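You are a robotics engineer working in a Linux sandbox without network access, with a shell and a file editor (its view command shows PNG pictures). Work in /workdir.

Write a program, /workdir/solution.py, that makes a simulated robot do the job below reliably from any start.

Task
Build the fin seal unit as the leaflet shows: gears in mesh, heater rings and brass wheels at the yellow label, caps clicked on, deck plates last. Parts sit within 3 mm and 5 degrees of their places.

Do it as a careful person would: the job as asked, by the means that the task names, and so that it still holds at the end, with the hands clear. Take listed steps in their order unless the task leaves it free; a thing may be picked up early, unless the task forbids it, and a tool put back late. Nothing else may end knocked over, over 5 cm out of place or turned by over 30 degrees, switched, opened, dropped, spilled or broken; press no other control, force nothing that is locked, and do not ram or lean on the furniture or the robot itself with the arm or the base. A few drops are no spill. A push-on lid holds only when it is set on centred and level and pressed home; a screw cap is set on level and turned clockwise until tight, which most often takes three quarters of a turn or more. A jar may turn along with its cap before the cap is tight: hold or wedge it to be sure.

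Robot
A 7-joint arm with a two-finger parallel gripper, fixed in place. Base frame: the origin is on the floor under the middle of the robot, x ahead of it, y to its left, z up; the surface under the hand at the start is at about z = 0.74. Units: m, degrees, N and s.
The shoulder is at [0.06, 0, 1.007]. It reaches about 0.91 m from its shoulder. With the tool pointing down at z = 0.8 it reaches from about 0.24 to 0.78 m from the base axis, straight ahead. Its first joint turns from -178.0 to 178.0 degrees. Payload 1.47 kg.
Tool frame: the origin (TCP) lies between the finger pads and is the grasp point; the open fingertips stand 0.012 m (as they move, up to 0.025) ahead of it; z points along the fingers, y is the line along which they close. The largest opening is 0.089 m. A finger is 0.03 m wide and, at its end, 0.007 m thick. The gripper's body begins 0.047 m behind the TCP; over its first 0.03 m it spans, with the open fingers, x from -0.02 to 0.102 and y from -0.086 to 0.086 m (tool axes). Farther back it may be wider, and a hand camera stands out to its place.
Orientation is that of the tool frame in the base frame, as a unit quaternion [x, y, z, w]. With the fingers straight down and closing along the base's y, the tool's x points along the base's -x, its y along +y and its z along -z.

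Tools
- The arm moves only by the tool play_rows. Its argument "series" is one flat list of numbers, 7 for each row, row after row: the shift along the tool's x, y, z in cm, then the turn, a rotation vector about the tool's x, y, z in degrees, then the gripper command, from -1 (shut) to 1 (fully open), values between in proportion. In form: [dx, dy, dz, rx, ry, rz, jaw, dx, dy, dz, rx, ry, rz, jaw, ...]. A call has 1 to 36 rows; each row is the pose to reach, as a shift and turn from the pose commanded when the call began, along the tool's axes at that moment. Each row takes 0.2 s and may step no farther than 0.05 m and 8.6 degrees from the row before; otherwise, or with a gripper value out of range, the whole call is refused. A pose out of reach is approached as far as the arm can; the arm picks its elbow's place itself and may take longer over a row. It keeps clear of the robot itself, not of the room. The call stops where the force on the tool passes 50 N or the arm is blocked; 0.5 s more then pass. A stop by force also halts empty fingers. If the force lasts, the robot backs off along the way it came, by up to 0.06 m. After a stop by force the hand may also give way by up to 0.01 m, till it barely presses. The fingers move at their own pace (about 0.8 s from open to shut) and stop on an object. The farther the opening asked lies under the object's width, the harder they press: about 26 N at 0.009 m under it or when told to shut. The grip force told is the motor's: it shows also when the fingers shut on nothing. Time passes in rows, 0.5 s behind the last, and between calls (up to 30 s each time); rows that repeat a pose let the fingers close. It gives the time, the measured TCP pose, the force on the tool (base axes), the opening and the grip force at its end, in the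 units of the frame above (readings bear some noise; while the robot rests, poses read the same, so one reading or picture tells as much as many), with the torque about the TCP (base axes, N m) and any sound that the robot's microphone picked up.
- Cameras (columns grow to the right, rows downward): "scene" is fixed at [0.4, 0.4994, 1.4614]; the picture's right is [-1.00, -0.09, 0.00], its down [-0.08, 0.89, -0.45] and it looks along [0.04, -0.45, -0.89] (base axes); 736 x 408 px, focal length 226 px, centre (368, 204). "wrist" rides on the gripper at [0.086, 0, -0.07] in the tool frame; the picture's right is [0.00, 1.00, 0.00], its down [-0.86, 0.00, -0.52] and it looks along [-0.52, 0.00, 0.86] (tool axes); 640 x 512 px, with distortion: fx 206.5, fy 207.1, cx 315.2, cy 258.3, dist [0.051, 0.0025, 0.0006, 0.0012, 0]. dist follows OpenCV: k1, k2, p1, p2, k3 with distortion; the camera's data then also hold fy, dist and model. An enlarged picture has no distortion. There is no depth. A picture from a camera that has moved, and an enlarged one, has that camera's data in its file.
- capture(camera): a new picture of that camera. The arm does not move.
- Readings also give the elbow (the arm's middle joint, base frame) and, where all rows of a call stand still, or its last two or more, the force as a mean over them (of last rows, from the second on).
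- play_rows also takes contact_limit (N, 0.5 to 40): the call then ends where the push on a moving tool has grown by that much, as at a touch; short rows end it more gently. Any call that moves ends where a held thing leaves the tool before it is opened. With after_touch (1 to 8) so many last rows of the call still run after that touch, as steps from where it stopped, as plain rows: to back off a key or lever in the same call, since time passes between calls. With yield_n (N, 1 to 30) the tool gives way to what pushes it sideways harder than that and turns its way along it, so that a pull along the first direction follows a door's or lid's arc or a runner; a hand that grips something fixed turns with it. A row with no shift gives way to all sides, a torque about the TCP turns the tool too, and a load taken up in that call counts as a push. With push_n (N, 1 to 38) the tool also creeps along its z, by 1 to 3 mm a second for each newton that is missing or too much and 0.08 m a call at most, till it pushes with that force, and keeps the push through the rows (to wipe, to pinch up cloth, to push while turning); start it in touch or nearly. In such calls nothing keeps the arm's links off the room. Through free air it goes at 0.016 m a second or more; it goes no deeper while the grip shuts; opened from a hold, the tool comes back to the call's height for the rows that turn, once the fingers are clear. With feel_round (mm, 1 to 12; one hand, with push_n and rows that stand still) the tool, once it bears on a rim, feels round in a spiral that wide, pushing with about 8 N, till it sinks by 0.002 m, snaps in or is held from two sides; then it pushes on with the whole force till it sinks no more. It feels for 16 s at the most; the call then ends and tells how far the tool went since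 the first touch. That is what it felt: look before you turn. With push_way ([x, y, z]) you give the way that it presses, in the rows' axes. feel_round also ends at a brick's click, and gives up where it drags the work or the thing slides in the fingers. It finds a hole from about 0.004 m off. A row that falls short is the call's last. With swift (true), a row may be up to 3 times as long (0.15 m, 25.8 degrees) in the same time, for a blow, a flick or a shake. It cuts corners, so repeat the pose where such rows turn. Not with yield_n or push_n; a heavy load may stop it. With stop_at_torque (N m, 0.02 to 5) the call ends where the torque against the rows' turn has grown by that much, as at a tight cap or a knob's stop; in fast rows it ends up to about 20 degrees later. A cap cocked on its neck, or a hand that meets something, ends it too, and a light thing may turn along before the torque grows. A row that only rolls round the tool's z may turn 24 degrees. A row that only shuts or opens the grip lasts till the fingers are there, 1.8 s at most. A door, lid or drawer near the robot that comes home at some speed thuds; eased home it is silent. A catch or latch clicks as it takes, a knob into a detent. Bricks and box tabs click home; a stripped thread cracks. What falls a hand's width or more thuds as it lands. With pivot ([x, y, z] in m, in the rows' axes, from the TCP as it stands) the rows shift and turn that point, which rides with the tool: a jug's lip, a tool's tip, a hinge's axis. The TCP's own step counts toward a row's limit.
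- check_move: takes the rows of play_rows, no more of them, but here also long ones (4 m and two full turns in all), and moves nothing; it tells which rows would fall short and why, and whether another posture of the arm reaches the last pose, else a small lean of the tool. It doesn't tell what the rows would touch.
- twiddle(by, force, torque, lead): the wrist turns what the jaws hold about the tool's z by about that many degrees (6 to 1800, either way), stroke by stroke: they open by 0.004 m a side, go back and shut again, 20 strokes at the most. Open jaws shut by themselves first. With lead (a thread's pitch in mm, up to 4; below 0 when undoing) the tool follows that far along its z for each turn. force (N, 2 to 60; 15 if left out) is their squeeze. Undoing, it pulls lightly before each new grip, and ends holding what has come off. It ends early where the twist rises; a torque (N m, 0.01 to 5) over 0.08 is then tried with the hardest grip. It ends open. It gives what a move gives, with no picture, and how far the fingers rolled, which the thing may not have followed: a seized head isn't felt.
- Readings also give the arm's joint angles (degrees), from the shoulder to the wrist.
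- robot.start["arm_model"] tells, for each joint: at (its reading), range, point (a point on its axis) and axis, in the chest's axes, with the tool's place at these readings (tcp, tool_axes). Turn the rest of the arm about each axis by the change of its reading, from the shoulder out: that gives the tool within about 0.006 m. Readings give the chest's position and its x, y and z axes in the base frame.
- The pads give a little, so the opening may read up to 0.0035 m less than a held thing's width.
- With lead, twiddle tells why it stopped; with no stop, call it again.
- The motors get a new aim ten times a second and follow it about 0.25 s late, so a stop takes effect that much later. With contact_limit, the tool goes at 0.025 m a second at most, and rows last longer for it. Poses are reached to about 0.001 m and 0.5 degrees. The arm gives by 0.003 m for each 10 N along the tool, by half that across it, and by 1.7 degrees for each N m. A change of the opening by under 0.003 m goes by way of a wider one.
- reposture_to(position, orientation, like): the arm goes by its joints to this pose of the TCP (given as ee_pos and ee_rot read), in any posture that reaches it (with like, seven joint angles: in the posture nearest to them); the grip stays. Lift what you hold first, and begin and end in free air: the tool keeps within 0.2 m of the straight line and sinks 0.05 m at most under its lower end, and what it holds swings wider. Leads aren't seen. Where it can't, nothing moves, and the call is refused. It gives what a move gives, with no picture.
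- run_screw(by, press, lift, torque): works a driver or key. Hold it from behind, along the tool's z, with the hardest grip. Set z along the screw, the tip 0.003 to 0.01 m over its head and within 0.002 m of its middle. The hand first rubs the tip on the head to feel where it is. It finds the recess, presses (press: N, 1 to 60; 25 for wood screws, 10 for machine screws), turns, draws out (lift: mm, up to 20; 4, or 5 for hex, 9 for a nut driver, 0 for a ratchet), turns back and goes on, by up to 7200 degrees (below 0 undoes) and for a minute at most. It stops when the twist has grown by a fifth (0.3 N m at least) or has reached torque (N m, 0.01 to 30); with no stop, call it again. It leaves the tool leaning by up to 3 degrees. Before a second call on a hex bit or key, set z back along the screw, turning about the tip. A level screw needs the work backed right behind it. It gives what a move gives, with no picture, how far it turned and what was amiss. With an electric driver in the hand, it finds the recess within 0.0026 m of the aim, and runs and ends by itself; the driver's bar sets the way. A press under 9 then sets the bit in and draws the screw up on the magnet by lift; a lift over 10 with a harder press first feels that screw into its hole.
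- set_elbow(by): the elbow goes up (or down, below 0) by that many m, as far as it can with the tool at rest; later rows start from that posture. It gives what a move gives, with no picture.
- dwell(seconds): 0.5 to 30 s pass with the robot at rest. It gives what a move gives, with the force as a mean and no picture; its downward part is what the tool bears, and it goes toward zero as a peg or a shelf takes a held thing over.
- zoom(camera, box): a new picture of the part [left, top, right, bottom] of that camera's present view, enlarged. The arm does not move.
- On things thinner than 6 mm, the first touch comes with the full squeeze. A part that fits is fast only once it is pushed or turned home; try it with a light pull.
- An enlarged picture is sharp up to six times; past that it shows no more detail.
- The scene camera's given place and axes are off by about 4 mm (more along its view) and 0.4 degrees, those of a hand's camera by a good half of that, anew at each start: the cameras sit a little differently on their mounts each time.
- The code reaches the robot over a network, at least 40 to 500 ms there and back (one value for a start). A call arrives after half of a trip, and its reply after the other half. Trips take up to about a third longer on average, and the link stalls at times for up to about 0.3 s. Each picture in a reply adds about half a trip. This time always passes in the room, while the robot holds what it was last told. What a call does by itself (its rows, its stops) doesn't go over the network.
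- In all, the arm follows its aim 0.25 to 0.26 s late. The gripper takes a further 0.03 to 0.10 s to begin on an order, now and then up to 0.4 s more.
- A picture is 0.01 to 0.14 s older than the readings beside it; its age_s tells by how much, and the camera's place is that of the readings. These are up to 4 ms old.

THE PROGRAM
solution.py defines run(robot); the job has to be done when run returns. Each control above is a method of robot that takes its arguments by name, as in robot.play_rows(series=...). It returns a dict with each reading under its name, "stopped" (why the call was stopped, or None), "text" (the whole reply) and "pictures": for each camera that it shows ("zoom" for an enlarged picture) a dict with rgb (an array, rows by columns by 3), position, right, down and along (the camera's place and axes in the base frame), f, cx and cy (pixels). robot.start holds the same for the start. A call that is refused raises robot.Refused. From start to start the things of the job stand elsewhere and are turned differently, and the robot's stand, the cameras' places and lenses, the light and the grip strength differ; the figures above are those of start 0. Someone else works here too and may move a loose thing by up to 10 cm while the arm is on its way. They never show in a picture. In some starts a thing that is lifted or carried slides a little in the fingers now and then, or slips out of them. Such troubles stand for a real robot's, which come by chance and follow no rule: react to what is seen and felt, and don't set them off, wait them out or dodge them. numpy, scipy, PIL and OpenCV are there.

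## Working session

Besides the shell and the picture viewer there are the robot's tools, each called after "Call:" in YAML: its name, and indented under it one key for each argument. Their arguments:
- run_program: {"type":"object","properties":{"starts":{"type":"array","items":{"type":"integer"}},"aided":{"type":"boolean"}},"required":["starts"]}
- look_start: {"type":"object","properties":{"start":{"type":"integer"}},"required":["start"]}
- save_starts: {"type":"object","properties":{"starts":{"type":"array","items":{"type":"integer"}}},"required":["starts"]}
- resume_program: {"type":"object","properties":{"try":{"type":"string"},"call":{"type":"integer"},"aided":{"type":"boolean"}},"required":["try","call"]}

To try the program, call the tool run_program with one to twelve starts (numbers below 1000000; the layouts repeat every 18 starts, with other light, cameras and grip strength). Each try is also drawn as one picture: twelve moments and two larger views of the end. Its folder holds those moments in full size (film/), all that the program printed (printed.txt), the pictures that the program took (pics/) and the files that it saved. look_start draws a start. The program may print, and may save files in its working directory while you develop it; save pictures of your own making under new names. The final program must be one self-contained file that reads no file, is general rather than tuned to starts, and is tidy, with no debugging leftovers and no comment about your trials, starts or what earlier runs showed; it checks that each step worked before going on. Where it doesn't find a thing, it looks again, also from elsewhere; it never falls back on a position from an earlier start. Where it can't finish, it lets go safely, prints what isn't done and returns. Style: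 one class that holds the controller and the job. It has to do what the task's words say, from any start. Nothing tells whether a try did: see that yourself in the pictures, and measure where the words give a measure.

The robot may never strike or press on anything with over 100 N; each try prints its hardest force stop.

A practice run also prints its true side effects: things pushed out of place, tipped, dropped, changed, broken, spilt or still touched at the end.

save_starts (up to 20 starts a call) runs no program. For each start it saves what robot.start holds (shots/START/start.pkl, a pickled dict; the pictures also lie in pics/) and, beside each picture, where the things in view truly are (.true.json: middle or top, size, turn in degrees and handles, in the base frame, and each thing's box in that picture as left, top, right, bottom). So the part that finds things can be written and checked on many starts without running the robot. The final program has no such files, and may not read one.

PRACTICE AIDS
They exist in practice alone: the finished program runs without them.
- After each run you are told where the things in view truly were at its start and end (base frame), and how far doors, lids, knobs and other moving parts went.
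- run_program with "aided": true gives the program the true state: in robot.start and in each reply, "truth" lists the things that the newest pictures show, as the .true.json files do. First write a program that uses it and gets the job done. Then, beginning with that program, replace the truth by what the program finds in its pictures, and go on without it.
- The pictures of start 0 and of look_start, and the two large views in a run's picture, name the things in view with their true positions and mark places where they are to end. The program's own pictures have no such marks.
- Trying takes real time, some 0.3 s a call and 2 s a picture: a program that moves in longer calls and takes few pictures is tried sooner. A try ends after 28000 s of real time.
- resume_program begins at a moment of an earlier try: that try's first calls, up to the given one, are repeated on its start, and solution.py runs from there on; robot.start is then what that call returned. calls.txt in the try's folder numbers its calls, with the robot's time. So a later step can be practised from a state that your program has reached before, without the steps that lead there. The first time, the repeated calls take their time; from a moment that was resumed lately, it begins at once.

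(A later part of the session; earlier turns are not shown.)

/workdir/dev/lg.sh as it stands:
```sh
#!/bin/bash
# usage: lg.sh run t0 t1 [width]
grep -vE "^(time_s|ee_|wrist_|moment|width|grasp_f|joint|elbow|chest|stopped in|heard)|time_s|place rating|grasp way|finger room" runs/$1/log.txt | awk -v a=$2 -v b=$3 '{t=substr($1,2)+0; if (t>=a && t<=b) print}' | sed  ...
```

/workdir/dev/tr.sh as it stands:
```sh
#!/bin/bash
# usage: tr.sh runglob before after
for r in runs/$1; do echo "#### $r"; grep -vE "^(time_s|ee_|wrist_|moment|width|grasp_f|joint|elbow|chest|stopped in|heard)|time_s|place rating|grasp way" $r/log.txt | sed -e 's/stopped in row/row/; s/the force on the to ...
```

Call:
run_program:
  starts: [102,103,104,105,106,107,108,109,110,111,112,113]

```text
start 102: the program ran to its end; ended at 797 s after 452 calls; force stops 0; side effects: none; picture: runs/026_start102/film.png
truly, at the start (base frame, m): fin seal base middle [0.699, -0.207, 0.783], turned 88.0 degrees; steel gear middle [0.464, 0.052, 0.749], turned -38.0 degrees; plain spacer middle [0.69, 0.171, 0.747], turned -162.0 degrees; green pulling wheel middle [0.432, -0.337, 0.746], turned -16.0 degrees; steel gear middle [0.462, 0.207, 0.749], turned 108.0 degrees; plain spacer middle [0.51, 0.313, 0.747], turned 116.0 degrees; green pulling wheel middle [0.58, -0.35, 0.746], turned -90.0 degrees; steel gear middle [0.693, -0.014, 0.749], turned -157.0 degrees; heater ring middle [0.521, -0.61, 0.747], turned 143.0 degrees; brass sealing wheel middle [0.503, -0.471, 0.746], turned -157.0 degrees; steel gear middle [0.581, 0.09, 0.749], turned -92.0 degrees; heater ring middle [0.573, -0.419, 0.747], turned 72.0 degrees; brass sealing wheel middle [0.507, -0.332, 0.746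], turned -82.0 degrees; nylon idler gear middle [0.653, 0.111, 0.749], turned -103.0 degrees; deck plate middle [0.427, -0.148, 0.75], turned -88.0 degrees; deck plate middle [0.54, -0.157, 0.75], turned -97.0 degrees
truly, at the end (base frame, m): fin seal base middle [0.699, -0.207, 0.783], turned 88.0 degrees; steel gear middle [0.675, -0.161, 0.766], turned -83.0 degrees; green pulling wheel middle [0.722, -0.253, 0.796], turned -23.0 degrees; steel gear middle [0.672, -0.251, 0.766], turned 42.0 degrees; green pulling wheel middle [0.672, -0.251, 0.796], turned -130.0 degrees; brass sealing wheel middle [0.725, -0.163, 0.796], turned -165.0 degrees; heater ring middle [0.675, -0.161, 0.783], turned 160.0 degrees; brass sealing wheel middle [0.675, -0.162, 0.796], turned -98.0 degrees; nylon idler gear middle [0.673, -0.207, 0.766], turned -114.0 degrees; deck plate middle [0.726, -0.209, 0.83], turned -92.0 degrees; deck plate middle [0.671, -0.207, 0.83], turned 88.0 degrees
The fin seal unit is built.

start 103: the program ran to its end; ended at 796 s after 490 calls; force stops 0; side effects: none; picture: runs/026_start103/film.png
truly, at the start (base frame, m): fin seal base middle [0.696, -0.074, 0.783], turned -94.0 degrees; steel gear middle [0.506, 0.173, 0.749], turned 46.0 degrees; plain spacer middle [0.69, 0.216, 0.747], turned 171.0 degrees; green pulling wheel middle [0.505, -0.226, 0.746], turned 109.0 degrees; steel gear middle [0.471, 0.301, 0.749], turned -105.0 degrees; plain spacer middle [0.572, 0.455, 0.747], turned -84.0 degrees; green pulling wheel middle [0.642, -0.282, 0.746], turned -107.0 degrees; steel gear middle [0.62, 0.172, 0.749], turned -93.0 degrees; heater ring middle [0.569, -0.53, 0.747], turned -38.0 degrees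; brass sealing wheel middle [0.519, -0.413, 0.746], turned -127.0 degrees; steel gear middle [0.606, 0.299, 0.749], turned 146.0 degrees; heater ring middle [0.684, -0.444, 0.747], turned 162.0 degrees; brass sealing wheel middle [0.61, -0.369, 0.746], turned -68.0 degrees; nylon idler gear middle [0.677, 0.106, 0.749], turned -180.0 degrees; deck plate middle [0.491, -0.011, 0.75], turned -95.0 degrees; deck plate middle [0.576, -0.05, 0.75], turned -90.0 degrees
truly, at the end (base frame, m): fin seal base middle [0.696, -0.074, 0.783], turned -94.0 degrees; steel gear middle [0.718, -0.121, 0.766], turned 59.0 degrees; green pulling wheel middle [0.724, -0.031, 0.796], turned -162.0 degrees; steel gear middle [0.724, -0.031, 0.766], turned 167.0 degrees; green pulling wheel middle [0.674, -0.028, 0.796], turned -41.0 degrees; steel gear middle [0.668, -0.117, 0.766], turned 104.0 degrees; brass sealing wheel middle [0.718, -0.121, 0.796], turned -157.0 degrees; steel gear middle [0.674, -0.028, 0.766], turned -21.0 degrees; heater ring middle [0.668, -0.117, 0.783], turned -152.0 degrees; brass sealing wheel middle [0.668, -0.118, 0.796], turned -98.0 degrees; nylon idler gear middle [0.721, -0.076, 0.766], turned 176.0 degrees; deck plate middle [0.668, -0.072, 0.83], turned 86.0 degrees; deck plate middle [0.724, -0.076, 0.83], turned -94.0 degrees; shaft cap middle [0.723, -0.031, 0.81], turned 105.0 degrees
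The fin seal unit is built.

start 104: the program ran to its end; ended at 1119 s after 668 calls; force stops 0; side effects: none; picture: runs/026_start104/film.png
truly, at the start (base frame, m): fin seal base middle [0.591, -0.118, 0.783], turned -92.0 degrees; steel gear middle [0.394, 0.091, 0.749], turned -119.0 degrees; plain spacer middle [0.668, 0.197, 0.747], turned 116.0 degrees; green pulling wheel middle [0.444, -0.367, 0.746], turned -71.0 degrees; steel gear middle [0.41, 0.224, 0.749], turned -109.0 degrees; plain spacer middle [0.619, 0.053, 0.747], turned 39.0 degrees; green pulling wheel middle [0.525, -0.295, 0.746], turned -86.0 degrees; steel gear middle [0.513, 0.096, 0.749], turned -109.0 degrees; heater ring middle [0.428, -0.618, 0.747], turned 111.0 degrees; brass sealing wheel middle [0.413, -0.476, 0.746], turned 53.0 degrees; steel gear middle [0.503, 0.194, 0.749], turned -115.0 degrees; heater ring middle [0.57, -0.452, 0.747], turned 58.0 degrees; brass sealing wheel middle [0.541, -0.369, 0.746], turned -83.0 degrees; nylon idler gear middle [0.669, 0.131, 0.749], turned -70.0 degrees; deck plate middle [0.379, -0.162, 0.75], turned -87.0 degrees; deck plate middle [0.467, -0.122, 0.75], turned -89.0 degrees
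truly, at the end (base frame, m): fin seal base middle [0.591, -0.118, 0.783], turned -92.0 degrees; steel gear middle [0.564, -0.162, 0.766], turned -2.0 degrees; green pulling wheel middle [0.567, -0.072, 0.796], turned -69.0 degrees; steel gear middle [0.617, -0.074, 0.766], turned -120.0 degrees; green pulling wheel middle [0.617, -0.074, 0.796], turned -81.0 degrees; steel gear middle [0.615, -0.164, 0.766], turned -155.0 degrees; brass sealing wheel middle [0.565, -0.162, 0.796], turned -8.0 degrees; steel gear middle [0.567, -0.072, 0.766], turned 73.0 degrees; brass sealing wheel middle [0.614, -0.164, 0.796], turned -117.0 degrees; nylon idler gear middle [0.616, -0.119, 0.766], turned -89.0 degrees; deck plate middle [0.619, -0.118, 0.83], turned -92.0 degrees; deck plate middle [0.563, -0.117, 0.83], turned 88.0 degrees
Attempt 1: the steel gear slipped out of the fingers.
Attempt 1: the heater ring sits badly in the fingers.
Attempt 1: the brass wheel slipped out of the fingers.
Attempt 2: the brass wheel slipped out of the fingers.
Attempt 1: the green wheel sits badly in the fingers.
Attempt 2: the green wheel slipped out of the fingers.
The fin seal unit is built.

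start 105: the program ran to its end; ended at 864 s after 552 calls; force stops 0; side effects: none; picture: runs/026_start105/film.png
truly, at the start (base frame, m): fin seal base middle [0.613, -0.035, 0.783], turned -94.0 degrees; steel gear middle [0.419, 0.159, 0.749], turned -6.0 degrees; plain spacer middle [0.786, 0.305, 0.747], turned 60.0 degrees; green pulling wheel middle [0.493, -0.338, 0.746], turned 162.0 degrees; steel gear middle [0.411, 0.312, 0.749], turned -6.0 degrees; plain spacer middle [0.369, 0.239, 0.747], turned 36.0 degrees; green pulling wheel middle [0.579, -0.244, 0.746], turned -22.0 degrees; steel gear middle [0.517, 0.152, 0.749], turned -81.0 degrees; heater ring middle [0.575, -0.39, 0.747], turned -34.0 degrees; brass sealing wheel middle [0.402, -0.351, 0.746], turned -93.0 degrees; steel gear middle [0.549, 0.263, 0.749], turned 4.0 degrees; heater ring middle [0.698, -0.48, 0.747], turned 119.0 degrees; brass sealing wheel middle [0.654, -0.396, 0.746], turned -68.0 degrees; nylon idler gear middle [0.768, 0.123, 0.749], turned 24.0 degrees; deck plate middle [0.385, -0.015, 0.75], turned -94.0 degrees; deck plate middle [0.473, -0.066, 0.75], turned -91.0 degrees
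truly, at the end (base frame, m): fin seal base middle [0.613, -0.035, 0.783], turned -94.0 degrees; steel gear middle [0.635, -0.082, 0.766], turned 5.0 degrees; green pulling wheel middle [0.592, 0.012, 0.796], turned -118.0 degrees; steel gear middle [0.642, 0.008, 0.766], turned -14.0 degrees; green pulling wheel middle [0.642, 0.008, 0.796], turned 140.0 degrees; steel gear middle [0.585, -0.078, 0.766], turned 68.0 degrees; brass sealing wheel middle [0.635, -0.082, 0.796], turned -124.0 degrees; steel gear middle [0.592, 0.011, 0.766], turned -166.0 degrees; brass sealing wheel middle [0.585, -0.078, 0.796], turned -116.0 degrees; nylon idler gear middle [0.639, -0.037, 0.766], turned -5.0 degrees; deck plate middle [0.586, -0.033, 0.83], turned 85.0 degrees; deck plate middle [0.641, -0.038, 0.83], turned -94.0 degrees
Attempt 1: the hand met something.
The fin seal unit is built.

start 106: the program ran to its end; ended at 801 s after 470 calls; force stops 0; side effects: none; picture: runs/026_start106/film.png
truly, at the start (base frame, m): fin seal base middle [0.613, -0.138, 0.783], turned -86.0 degrees; steel gear middle [0.43, 0.042, 0.749], turned -103.0 degrees; plain spacer middle [0.729, 0.016, 0.747], turned -116.0 degrees; green pulling wheel middle [0.46, -0.309, 0.746], turned -105.0 degrees; steel gear middle [0.435, 0.154, 0.749], turned -80.0 degrees; plain spacer middle [0.702, 0.108, 0.747], turned 80.0 degrees; green pulling wheel middle [0.552, -0.392, 0.746], turned -170.0 degrees; steel gear middle [0.547, 0.049, 0.749], turned -61.0 degrees; heater ring middle [0.486, -0.51, 0.747], turned -139.0 degrees; brass sealing wheel middle [0.428, -0.398, 0.746], turned -6.0 degrees; steel gear middle [0.602, 0.147, 0.749], turned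 159.0 degrees; heater ring middle [0.68, -0.586, 0.747], turned 170.0 degrees; brass sealing wheel middle [0.59, -0.473, 0.746], turned -148.0 degrees; nylon idler gear middle [0.641, 0.045, 0.749], turned 80.0 degrees; deck plate middle [0.392, -0.143, 0.75], turned -92.0 degrees; deck plate middle [0.482, -0.138, 0.75], turned -89.0 degrees
truly, at the end (base frame, m): fin seal base middle [0.613, -0.138, 0.783], turned -86.0 degrees; steel gear middle [0.591, -0.185, 0.766], turned 112.0 degrees; green pulling wheel middle [0.585, -0.096, 0.796], turned -111.0 degrees; steel gear middle [0.634, -0.092, 0.766], turned -161.0 degrees; green pulling wheel middle [0.634, -0.092, 0.796], turned 159.0 degrees; steel gear middle [0.585, -0.095, 0.766], turned 177.0 degrees; heater ring middle [0.641, -0.181, 0.783], turned -137.0 degrees; brass sealing wheel middle [0.641, -0.182, 0.796], turned -28.0 degrees; steel gear middle [0.64, -0.182, 0.766], turned -165.0 degrees; brass sealing wheel middle [0.591, -0.185, 0.796], turned -154.0 degrees; nylon idler gear middle [0.638, -0.137, 0.766], turned 66.0 degrees; deck plate middle [0.585, -0.141, 0.83], turned 94.0 degrees; deck plate middle [0.641, -0.137, 0.83], turned -86.0 degrees
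Attempt 1: the spacer is not between the fingers.
The fin seal unit is built.

start 107: the program ran to its end; ended at 983 s after 534 calls; force stops 0; side effects: none; picture: runs/026_start107/film.png
truly, at the start (base frame, m): fin seal base middle [0.67, -0.164, 0.783], turned -94.0 degrees; steel gear middle [0.41, 0.114, 0.749], turned 147.0 degrees; plain spacer middle [0.647, 0.274, 0.747], turned -92.0 degrees; green pulling wheel middle [0.417, -0.253, 0.746], turned 90.0 degrees; steel gear middle [0.445, 0.244, 0.749], turned 6.0 degrees; plain spacer middle [0.375, 0.257, 0.747], turned 70.0 degrees; green pulling wheel middle [0.529, -0.284, 0.746], turned -23.0 degrees; steel gear middle [0.59, 0.057, 0.749], turned -103.0 degrees; heater ring middle [0.503, -0.514, 0.747], turned 20.0 degrees; brass sealing wheel middle [0.396, -0.41, 0.746], turned -29.0 degrees; steel gear middle [0.538, 0.198, 0.749], turned -120.0 degrees; heater ring middle [0.644, -0.544, 0.747], turned -155.0 degrees; brass sealing wheel middle [0.549, -0.385, 0.746], turned 46.0 degrees; nylon idler gear middle [0.71, 0.082, 0.749], turned -109.0 degrees; deck plate middle [0.379, -0.084, 0.75], turned -88.0 degrees; deck plate middle [0.508, -0.093, 0.75], turned -91.0 degrees
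truly, at the end (base frame, m): fin seal base middle [0.67, -0.164, 0.783], turned -94.0 degrees; steel gear middle [0.692, -0.21, 0.766], turned 167.0 degrees; green pulling wheel middle [0.648, -0.117, 0.796], turned 75.0 degrees; steel gear middle [0.698, -0.12, 0.766], turned -67.0 degrees; green pulling wheel middle [0.698, -0.12, 0.796], turned -68.0 degrees; steel gear middle [0.642, -0.207, 0.766], turned -129.0 degrees; heater ring middle [0.643, -0.207, 0.783], turned 61.0 degrees; brass sealing wheel middle [0.693, -0.21, 0.796], turned -52.0 degrees; steel gear middle [0.648, -0.117, 0.766], turned 174.0 degrees; heater ring middle [0.692, -0.21, 0.783], turned -144.0 degrees; brass sealing wheel middle [0.642, -0.207, 0.796], turned 23.0 degrees; nylon idler gear middle [0.696, -0.165, 0.766], turned -117.0 degrees; deck plate middle [0.643, -0.162, 0.83], turned 86.0 degrees; deck plate middle [0.698, -0.165, 0.83], turned -94.0 degrees
Attempt 1: the steel gear slipped out of the fingers.
Attempt 1: the spacer slipped out of the fingers.
The fin seal unit is built.

start 108: the program ran to its end; ended at 957 s after 476 calls; force stops 0; side effects: none; picture: runs/026_start108/film.png
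truly, at the start (base frame, m): fin seal base middle [0.611, 0.106, 0.783], turned 92.0 degrees; steel gear middle [0.435, 0.3, 0.749], turned -90.0 degrees; plain spacer middle [0.514, 0.64, 0.747], turned -48.0 degrees; green pulling wheel middle [0.508, -0.161, 0.746], turned 45.0 degrees; steel gear middle [0.36, 0.308, 0.749], turned 96.0 degrees; plain spacer middle [0.378, 0.385, 0.747], turned 127.0 degrees; green pulling wheel middle [0.484, -0.077, 0.746], turned 20.0 degrees; steel gear middle [0.552, 0.301, 0.749], turned 168.0 degrees; heater ring middle [0.531, -0.416, 0.747], turned 105.0 degrees; brass sealing wheel middle [0.4, -0.195, 0.746], turned 85.0 degrees; steel gear middle [0.538, 0.409, 0.749], turned -45.0 degrees; heater ring middle [0.601, -0.184, 0.747], turned 82.0 degrees; brass sealing wheel middle [0.603, -0.112, 0.746], turned 139.0 degrees; nylon idler gear middle [0.69, 0.287, 0.749], turned -78.0 degrees; deck plate middle [0.393, 0.115, 0.75], turned -81.0 degrees; deck plate middle [0.476, 0.1, 0.75], turned -90.0 degrees
truly, at the end (base frame, m): fin seal base middle [0.611, 0.106, 0.783], turned 92.0 degrees; green pulling wheel middle [0.637, 0.062, 0.796], turned 113.0 degrees; steel gear middle [0.585, 0.151, 0.766], turned 101.0 degrees; green pulling wheel middle [0.587, 0.061, 0.796], turned 105.0 degrees; steel gear middle [0.587, 0.061, 0.766], turned 173.0 degrees; brass sealing wheel middle [0.635, 0.152, 0.796], turned 169.0 degrees; brass sealing wheel middle [0.585, 0.151, 0.796], turned -138.0 degrees; nylon idler gear middle [0.586, 0.106, 0.766], turned -112.0 degrees; deck plate middle [0.639, 0.107, 0.83], turned -88.0 degrees; deck plate middle [0.583, 0.105, 0.83], turned 92.0 degrees
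Attempt 1: the spacer does not lie as it was seen.
The fin seal unit is built.

start 109: the program ran to its end; ended at 769 s after 507 calls; force stops 0; side effects: none; picture: runs/026_start109/film.png
truly, at the start (base frame, m): fin seal base middle [0.6, -0.05, 0.783], turned -90.0 degrees; steel gear middle [0.439, 0.155, 0.749], turned -126.0 degrees; plain spacer middle [0.558, 0.366, 0.747], turned 157.0 degrees; green pulling wheel middle [0.431, -0.213, 0.746], turned 178.0 degrees; steel gear middle [0.432, 0.255, 0.749], turned -91.0 degrees; plain spacer middle [0.708, 0.202, 0.747], turned -45.0 degrees; green pulling wheel middle [0.553, -0.255, 0.746], turned -165.0 degrees; steel gear middle [0.552, 0.135, 0.749], turned 80.0 degrees; heater ring middle [0.381, -0.454, 0.747], turned 171.0 degrees; brass sealing wheel middle [0.412, -0.317, 0.746], turned -90.0 degrees; steel gear middle [0.535, 0.242, 0.749], turned -169.0 degrees; heater ring middle [0.448, -0.491, 0.747], turned -88.0 degrees; brass sealing wheel middle [0.567, -0.331, 0.746], turned -107.0 degrees; nylon idler gear middle [0.718, 0.096, 0.749], turned 115.0 degrees; deck plate middle [0.387, -0.05, 0.75], turned -88.0 degrees; deck plate middle [0.476, -0.05, 0.75], turned -90.0 degrees
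truly, at the end (base frame, m): fin seal base middle [0.6, -0.05, 0.783], turned -90.0 degrees; steel gear middle [0.575, -0.095, 0.766], turned -22.0 degrees; green pulling wheel middle [0.625, -0.005, 0.796], turned 137.0 degrees; steel gear middle [0.575, -0.005, 0.766], turned -93.0 degrees; green pulling wheel middle [0.575, -0.005, 0.796], turned -96.0 degrees; steel gear middle [0.625, -0.005, 0.766], turned 101.0 degrees; heater ring middle [0.625, -0.095, 0.783], turned 176.0 degrees; brass sealing wheel middle [0.575, -0.095, 0.796], turned -101.0 degrees; steel gear middle [0.625, -0.095, 0.766], turned -151.0 degrees; brass sealing wheel middle [0.625, -0.095, 0.796], turned -150.0 degrees; nylon idler gear middle [0.625, -0.05, 0.766], turned 113.0 degrees; deck plate middle [0.572, -0.05, 0.83], turned 90.0 degrees; deck plate middle [0.628, -0.05, 0.83], turned -90.0 degrees
Attempt 1: the spacer sits badly in the fingers.
The fin seal unit is built.

start 110: the program ran to its end; ended at 835 s after 502 calls; force stops 0; side effects: none; picture: runs/026_start110/film.png
truly, at the start (base frame, m): fin seal base middle [0.673, -0.122, 0.783], turned -99.0 degrees; steel gear middle [0.463, 0.053, 0.749], turned -109.0 degrees; plain spacer middle [0.413, 0.224, 0.747], turned -32.0 degrees; green pulling wheel middle [0.404, -0.341, 0.746], turned 179.0 degrees; steel gear middle [0.485, 0.196, 0.749], turned 28.0 degrees; plain spacer middle [0.439, 0.338, 0.747], turned 59.0 degrees; green pulling wheel middle [0.582, -0.314, 0.746], turned -16.0 degrees; steel gear middle [0.593, 0.07, 0.749], turned -51.0 degrees; heater ring middle [0.448, -0.496, 0.747], turned -88.0 degrees; brass sealing wheel middle [0.491, -0.34, 0.746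], turned -89.0 degrees; steel gear middle [0.611, 0.229, 0.749], turned -44.0 degrees; heater ring middle [0.642, -0.476, 0.747], turned -78.0 degrees; brass sealing wheel middle [0.494, -0.418, 0.746], turned -129.0 degrees; nylon idler gear middle [0.685, 0.073, 0.749], turned 140.0 degrees; deck plate middle [0.448, -0.159, 0.75], turned -91.0 degrees; deck plate middle [0.532, -0.131, 0.75], turned -93.0 degrees
truly, at the end (base frame, m): fin seal base middle [0.673, -0.122, 0.783], turned -99.0 degrees; steel gear middle [0.641, -0.162, 0.766], turned 9.0 degrees; green pulling wheel middle [0.704, -0.081, 0.796], turned -72.0 degrees; steel gear middle [0.691, -0.17, 0.766], turned 36.0 degrees; green pulling wheel middle [0.655, -0.073, 0.796], turned -36.0 degrees; steel gear middle [0.704, -0.081, 0.766], turned -108.0 degrees; heater ring middle [0.641, -0.162, 0.783], turned -52.0 degrees; brass sealing wheel middle [0.691, -0.17, 0.796], turned -132.0 degrees; steel gear middle [0.655, -0.074, 0.766], turned 153.0 degrees; heater ring middle [0.69, -0.17, 0.783], turned -135.0 degrees; brass sealing wheel middle [0.641, -0.163, 0.796], turned -148.0 degrees; nylon idler gear middle [0.698, -0.126, 0.766], turned 127.0 degrees; deck plate middle [0.701, -0.126, 0.83], turned -99.0 degrees; deck plate middle [0.646, -0.118, 0.83], turned 81.0 degrees; shaft cap middle [0.704, -0.081, 0.81], turned 132.0 degrees
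Attempt 1: the heater ring slipped out of the fingers.
The fin seal unit is built.

start 111: the program ran to its end; ended at 2291 s after 963 calls; force stops 0; side effects: none; picture: runs/026_start111/film.png
truly, at the start (base frame, m): fin seal base middle [0.589, 0.306, 0.783], turned 125.0 degrees; steel gear middle [0.303, 0.313, 0.749], turned 68.0 degrees; plain spacer middle [0.16, 0.571, 0.747], turned -103.0 degrees; green pulling wheel middle [0.615, 0.001, 0.746], turned 40.0 degrees; steel gear middle [0.2, 0.474, 0.749], turned 109.0 degrees; plain spacer middle [0.461, 0.407, 0.747], turned 61.0 degrees; green pulling wheel middle [0.648, 0.107, 0.746], turned -43.0 degrees; steel gear middle [0.373, 0.381, 0.749], turned -34.0 degrees; heater ring middle [0.731, -0.215, 0.747], turned -112.0 degrees; brass sealing wheel middle [0.681, -0.064, 0.746], turned 71.0 degrees; steel gear middle [0.306, 0.511, 0.749], turned 27.0 degrees; heater ring middle [0.789, -0.071, 0.747], turned -50.0 degrees; brass sealing wheel middle [0.708, 0.036, 0.746], turned 101.0 degrees; nylon idler gear middle [0.42, 0.45, 0.749], turned 26.0 degrees; deck plate middle [0.442, 0.093, 0.75], turned -45.0 degrees; deck plate middle [0.496, 0.147, 0.75], turned -41.0 degrees
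truly, at the end (base frame, m): fin seal base middle [0.589, 0.306, 0.783], turned 125.0 degrees; steel gear middle [0.635, 0.284, 0.766], turned -21.0 degrees; green pulling wheel middle [0.594, 0.255, 0.796], turned -3.0 degrees; steel gear middle [0.595, 0.255, 0.766], turned 46.0 degrees; green pulling wheel middle [0.636, 0.284, 0.796], turned -119.0 degrees; steel gear middle [0.543, 0.329, 0.766], turned -63.0 degrees; brass sealing wheel middle [0.584, 0.357, 0.796], turned 166.0 degrees; steel gear middle [0.584, 0.357, 0.766], turned 33.0 degrees; brass sealing wheel middle [0.543, 0.328, 0.796], turned -157.0 degrees; nylon idler gear middle [0.569, 0.292, 0.766], turned 12.0 degrees; deck plate middle [0.567, 0.29, 0.83], turned 125.0 degrees; deck plate middle [0.612, 0.322, 0.83], turned -55.0 degrees
Attempt 1: the steel gear slipped out of the fingers.
Attempt 2: the steel gear slipped out of the fingers.
Attempt 1: the heater ring slipped out of the fingers.
Attempt 2: the heater ring is not where it was seen.
Attempt 3: the heater ring is not where it was seen.
Attempt 4: the heater ring is not where it was seen.
Attempt 5: the heater ring is not where it was seen.
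Attempt 6: the heater ring is not where it was seen.
Attempt 1: the spacer is not between the fingers.
Attempt 2: the spacer slipped out of the fingers.
The fin seal unit is built.

start 112: the program ran to its end; ended at 1536 s after 682 calls; force stops 0; side effects: none; picture: runs/026_start112/film.png
truly, at the start (base frame, m): fin seal base middle [0.614, -0.201, 0.783], turned -90.0 degrees; steel gear middle [0.416, -0.017, 0.749], turned -100.0 degrees; plain spacer middle [0.548, 0.283, 0.747], turned 107.0 degrees; green pulling wheel middle [0.375, -0.391, 0.746], turned -101.0 degrees; steel gear middle [0.441, 0.075, 0.749], turned 37.0 degrees; plain spacer middle [0.528, 0.239, 0.747], turned -118.0 degrees; green pulling wheel middle [0.546, -0.413, 0.746], turned -50.0 degrees; steel gear middle [0.549, -0.018, 0.749], turned -84.0 degrees; heater ring middle [0.504, -0.562, 0.747], turned 11.0 degrees; brass sealing wheel middle [0.457, -0.442, 0.746], turned -49.0 degrees; steel gear middle [0.553, 0.163, 0.749], turned 14.0 degrees; heater ring middle [0.487, -0.632, 0.747], turned 50.0 degrees; brass sealing wheel middle [0.585, -0.501, 0.746], turned 119.0 degrees; nylon idler gear middle [0.634, 0.057, 0.749], turned 95.0 degrees; deck plate middle [0.376, -0.195, 0.75], turned -90.0 degrees; deck plate middle [0.469, -0.191, 0.75], turned -84.0 degrees
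truly, at the end (base frame, m): fin seal base middle [0.614, -0.201, 0.783], turned -90.0 degrees; steel gear middle [0.589, -0.246, 0.766], turned 35.0 degrees; green pulling wheel middle [0.639, -0.156, 0.796], turned -132.0 degrees; steel gear middle [0.639, -0.246, 0.766], turned -10.0 degrees; green pulling wheel middle [0.589, -0.156, 0.796], turned -28.0 degrees; steel gear middle [0.589, -0.156, 0.766], turned 0.0 degrees; brass sealing wheel middle [0.639, -0.246, 0.796], turned -76.0 degrees; steel gear middle [0.639, -0.156, 0.766], turned -64.0 degrees; heater ring middle [0.639, -0.246, 0.783], turned 75.0 degrees; brass sealing wheel middle [0.589, -0.246, 0.796], turned 130.0 degrees; nylon idler gear middle [0.639, -0.201, 0.766], turned 90.0 degrees; deck plate middle [0.586, -0.201, 0.83], turned 90.0 degrees; deck plate middle [0.642, -0.201, 0.83], turned -90.0 degrees; fin seal leaflet middle [0.818, -0.141, 0.873], turned -93.0 degrees
Attempt 1: the steel gear slipped out of the fingers.
Attempt 1: the steel gear does not lie as it was seen.
Attempt 1: the cap slipped out of the fingers.
Attempt 1: the cap slipped out of the fingers.
The fin seal unit is built.

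start 113: the program ran to its end; ended at 986 s after 551 calls; force stops 0; side effects: none; picture: runs/026_start113/film.png
truly, at the start (base frame, m): fin seal base middle [0.525, 0.428, 0.783], turned -54.0 degrees; steel gear middle [0.233, 0.409, 0.749], turned 81.0 degrees; plain spacer middle [0.164, 0.438, 0.747], turned -105.0 degrees; green pulling wheel middle [0.514, 0.168, 0.746], turned 51.0 degrees; steel gear middle [0.15, 0.517, 0.749], turned 43.0 degrees; plain spacer middle [0.105, 0.67, 0.747], turned -62.0 degrees; green pulling wheel middle [0.578, 0.226, 0.746], turned -40.0 degrees; steel gear middle [0.359, 0.549, 0.749], turned -16.0 degrees; heater ring middle [0.732, 0.047, 0.747], turned -7.0 degrees; brass sealing wheel middle [0.619, 0.1, 0.746], turned -80.0 degrees; steel gear middle [0.276, 0.498, 0.749], turned 173.0 degrees; heater ring middle [0.863, 0.11, 0.747], turned 162.0 degrees; brass sealing wheel middle [0.689, 0.252, 0.746], turned -173.0 degrees; nylon idler gear middle [0.411, 0.657, 0.749], turned -172.0 degrees; deck plate middle [0.337, 0.27, 0.75], turned -44.0 degrees; deck plate middle [0.407, 0.337, 0.75], turned -45.0 degrees
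truly, at the end (base frame, m): fin seal base middle [0.525, 0.428, 0.783], turned -54.0 degrees; steel gear middle [0.532, 0.377, 0.766], turned 92.0 degrees; green pulling wheel middle [0.518, 0.479, 0.796], turned 142.0 degrees; steel gear middle [0.572, 0.406, 0.766], turned 45.0 degrees; green pulling wheel middle [0.478, 0.449, 0.796], turned -21.0 degrees; steel gear middle [0.519, 0.479, 0.766], turned -7.0 degrees; brass sealing wheel middle [0.572, 0.406, 0.796], turned 18.0 degrees; steel gear middle [0.478, 0.449, 0.766], turned -179.0 degrees; heater ring middle [0.532, 0.377, 0.783], turned -127.0 degrees; brass sealing wheel middle [0.532, 0.377, 0.796], turned -106.0 degrees; nylon idler gear middle [0.545, 0.443, 0.766], turned -166.0 degrees; deck plate middle [0.503, 0.412, 0.83], turned 126.0 degrees; deck plate middle [0.548, 0.444, 0.83], turned -54.0 degrees
Attempt 1: the cap slipped out of the fingers.
Attempt 2: the cap slipped out of the fingers.
The fin seal unit is built.
```

```bash
cd /workdir; t=$(grep "ring slipped" runs/026_start111/log.txt | head -1 | sed 's/^\[\([0-9]*\)s.*/\1/'); dev/lg.sh 026_start111 $((t-2)) $((t+1100)) 150 | grep -v "posture None\|stopped\|mend\|== Slot" | head -90; echo; dev/tr.sh 026_start105 5 3 200
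```

```text
[422s p54] TROUBLE the heater ring slipped out of the fingers
[439s p58] lying heater ring 0.8275922 0.669 0.673 [ 735.32 -208.84  760.73] lean 1.385 True sunk 0.0
[455s p59] seated 0.355 [-0.52  1.09 -0.12]
[474s p63] lying heater ring 0.37905845 0.059 0.362 [709.83 430.24 765.47] lean 75.107 True sunk 0.0
[500s p70] map [('deck ', 0.9, 497, 147), ('deck ', 0.9, 445, 95), ('brass', 1.0, 681, -64), ('brass', 1.0, 709, 37), ('green', 0.98, 650, 106), ('gre
[500s p70] suspects [[   0.56  744.   -195.9   750.12]]
[530s p74] lying heater ring 0.8509722 0.68 0.685 [ 735.3  -208.7   760.48] lean 1.227 True sunk 0.0
[530s p74] lying heater ring 0.32372144 -0.023 0.686 [ 735.28 -208.72  760.03] lean 1.425 True sunk 0.0
[563s p81] map [('deck ', 0.9, 497, 147), ('deck ', 0.9, 445, 95), ('brass', 1.0, 681, -64), ('brass', 1.0, 709, 37), ('green', 0.98, 650, 106), ('gre
[563s p81] suspects [[   0.46  756.   -215.9   750.12]]
[596s p85] lying heater ring 0.8490033 0.708 0.671 [ 734.87 -209.08  760.74] lean 3.625 True sunk 0.0
[596s p85] lying heater ring 0.30933598 -0.021 0.682 [ 735.24 -208.73  760.29] lean 1.262 True sunk 0.0
[614s p86] sight [('heate', 0.4, 738, -199), ('brass', 0.49, 735, -205), ('brass', 0.46, 740, -198)]
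[614s p86] TROUBLE the heater ring is not where it was seen
[630s p90] lying heater ring 0.83455306 0.719 0.695 [ 734.88 -208.9   761.87] lean 2.368 True sunk 0.0
[644s p91] seated 0.345 [ 1.12 -0.37 -0.1 ]
[660s p95] lying heater ring 0.8548466 0.695 0.645 [ 735.14 -208.98  759.91] lean 2.433 True sunk 0.0
[660s p95] lying heater ring 0.33743986 -0.021 0.651 [ 735.13 -208.74  759.85] lean 1.303 True sunk 0.0
[660s p95] TROUBLE the heater ring is not where it was seen
[693s p99] lying heater ring 0.8365775 0.725 0.698 [ 734.51 -209.05  761.36] lean 5.779 True sunk 0.0
[708s p100] seated 0.345 [1.01 0.04 0.16]
[722s p104] lying heater ring 0.37707612 0.063 0.374 [712.63 429.61 757.6 ] lean 74.879 True sunk 0.0
[748s p110] map [('deck ', 0.9, 497, 147), ('deck ', 0.9, 445, 95), ('brass', 1.0, 681, -64), ('brass', 1.0, 709, 37), ('green', 0.98, 647, 110), ('gr
[748s p110] suspects []
[787s p117] map [('deck ', 0.91, 444, 96), ('deck ', 0.91, 496, 146), ('brass', 1.0, 681, -64), ('brass', 1.0, 709, 37), ('green', 0.98, 647, 110), ('
[787s p117] suspects [[   0.36  756.   -215.9   750.12]
[828s p121] lying heater ring 0.46114233 0.089 0.319 [703.65 557.56 782.  ] lean 76.774 True sunk 0.0
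[856s p125] lying heater ring 0.84840906 0.707 0.666 [ 734.97 -209.09  760.56] lean 3.856 True sunk 0.0
[856s p125] lying heater ring 0.3067161 -0.021 0.677 [ 735.3  -208.67  760.27] lean 2.187 True sunk 0.0
[886s p129] lying heater ring 0.85575265 0.699 0.629 [ 734.96 -209.04  760.24] lean 3.343 True sunk 0.0
[886s p129] lying heater ring 0.32858264 -0.022 0.636 [ 735.24 -208.73  760.11] lean 0.908 True sunk 0.0
[886s p129] TROUBLE the heater ring is not where it was seen
[918s p133] lying heater ring 0.83538693 0.736 0.686 [ 734.42 -209.13  761.46] lean 6.069 True sunk 0.0
[931s p134] seated 0.336 [ 1.14 -0.03 -0.01]
[944s p138] lying heater ring 0.37436137 0.059 0.362 [711.66 432.02 756.89] lean 75.032 True sunk 0.0
[967s p144] map [('deck ', 0.91, 444, 96), ('deck ', 0.91, 496, 146), ('brass', 1.0, 681, -64), ('brass', 1.0, 707, 36), ('green', 0.99, 614, 2), ('gr
[967s p144] suspects []
[1010s p151] map [('deck ', 0.91, 444, 96), ('deck ', 0.91, 496, 146), ('brass', 1.0, 681, -64), ('brass', 1.0, 707, 36), ('green', 0.99, 614, 2), ('g
[1010s p151] suspects [[   0.47  756.   -215.9   750.12]]
[1047s p155] lying heater ring 0.84882617 0.705 0.681 [ 734.85 -209.03  760.75] lean 3.254 True sunk 0.0
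[1047s p155] lying heater ring 0.3105996 -0.02 0.688 [ 735.21 -208.93  760.39] lean 4.467 True sunk 0.0
[1075s p159] lying heater ring 0.8562201 0.698 0.644 [ 735.04 -209.12  760.37] lean 3.188 True sunk 0.0
[1075s p159] lying heater ring 0.34252053 -0.022 0.65 [ 735.21 -208.77  760.07] lean 1.178 True sunk 0.0
[1075s p159] TROUBLE the heater ring is not where it was seen
[1109s p163] lying heater ring 0.8356759 0.734 0.684 [ 734.42 -209.36  761.21] lean 6.934 True sunk 0.0
[1124s p164] seated 0.3 [-0.    0.91 -0.22]
[1138s p168] lying heater ring 0.37105823 0.056 0.384 [714.48 426.61 756.77] lean 75.201 True sunk 0.0
[1166s p175] map [('deck ', 0.91, 444, 96), ('deck ', 0.91, 496, 146), ('brass', 1.0, 681, -64), ('brass', 1.0, 707, 36), ('green', 0.99, 647, 110), (
[1166s p175] suspects [[   0.54  752.   -199.9   750.12]]
[1203s p179] lying heater ring 0.8512562 0.705 0.67 [ 734.88 -209.24  760.43] lean 4.952 True sunk 0.0
[1203s p179] lying heater ring 0.30071393 -0.022 0.684 [ 735.36 -208.72  760.53] lean 1.502 True sunk 0.0
[1240s p186] map [('deck ', 0.91, 444, 96), ('deck ', 0.91, 497, 146), ('brass', 1.0, 681, -64), ('brass', 1.0, 707, 36), ('green', 0.99, 647, 110), (
[1240s p186] suspects [[  0.59 768.   596.1  750.12]]
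[1281s p190] lying heater ring 0.46156335 0.068 0.293 [717.99 574.26 793.51] lean 75.933 True sunk 0.0
[1308s p194] lying heater ring 0.8527799 0.695 0.628 [ 734.75 -208.58  760.17] lean 2.301 True sunk 0.0
[1308s p194] lying heater ring 0.3422084 -0.022 0.632 [ 735.05 -208.58  759.84] lean 1.289 True sunk 0.0
[1308s p194] TROUBLE the heater ring is not where it was seen
[1340s p198] lying heater ring 0.83534354 0.725 0.699 [ 734.66 -209.06  761.5 ] lean 4.064 True sunk 0.0
[1353s p199] seated 0.282 [0.29 0.82 0.24]
[1366s p203] lying heater ring 0.37747717 0.063 0.379 [712.73 429.57 756.77] lean 74.754 True sunk 0.0
[1396s p210] map [('deck ', 0.91, 444, 96), ('deck ', 0.91, 497, 146), ('brass', 1.0, 681, -64), ('brass', 1.0, 707, 36), ('green', 0.99, 647, 110), (
[1396s p210] suspects [[   0.5   748.   -195.9   750.12]]
[1430s p214] lying heater ring 0.8507492 0.685 0.685 [ 735.24 -208.88  760.33] lean 1.994 True sunk 0.0
[1430s p214] lying heater ring 0.3170583 -0.023 0.693 [ 735.34 -208.57  760.35] lean 1.384 True sunk 0.0
[1464s p221] map [('deck ', 0.91, 444, 96), ('deck ', 0.91, 497, 146), ('brass', 1.0, 681, -64), ('brass', 1.0, 707, 36), ('green', 0.99, 647, 110), (
[1464s p221] suspects [[   0.44  756.   -215.9   750.12]]
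[1497s p225] lying heater ring 0.84870046 0.701 0.688 [ 734.98 -209.04  760.46] lean 3.019 True sunk 0.0
[1497s p225] lying heater ring 0.3122186 -0.02 0.691 [ 735.01 -208.81  760.36] lean 2.562 True sunk 0.0

#### runs/026_start105
[599s p88]   down [-0.11 -0.27 -9.24] [-0.7, 0.0, 0.1] [-0.03, -0.1, -0.02]
[600s p88]    stopped: row 1: touch heard None F [-0.2, 1.3, -0.3] [642.1   7.8 825. ] [-18.9, 32.8, 23.1, 99.0, -15.6, 51.5, 36.1]
[600s p89] hold 0.665 [ 1.24  0.02 -0.01] [-0. -0. -0.] w 0.049
[600s p89] hold 0.96 [ 0.87  0.07 -1.18] [ 0.   -3.04 -0.  ] w 0.049
[602s p89]    stopped: row 1: touch heard None F [4.0, 0.4, -1.4] [641.2   8.2 834.2] [-18.5, 30.4, 22.7, 101.4, -16.2, 49.4, 37.6]
[602s p89] TROUBLE the hand met something
[602s p89] == Slot(name='green wheel', xy=(-0.045, 0.025), z=0.05, turn=0) 1
[611s p89]    stopped: row 5: touch heard None F [0.9, 0.0, -0.4] [676.4 171.7 766.1] [-1.1, 45.8, 22.0, 89.4, -27.3, 44.2, 43.9]
[611s p89] put down [679.52 170.92 741.18] lean 3.59 gap 0.0 left [ 1.89 -1.94  1.07] [-1.1, 45.8, 22.0, 89.4, -27.3, 44.2, 43.9]
```

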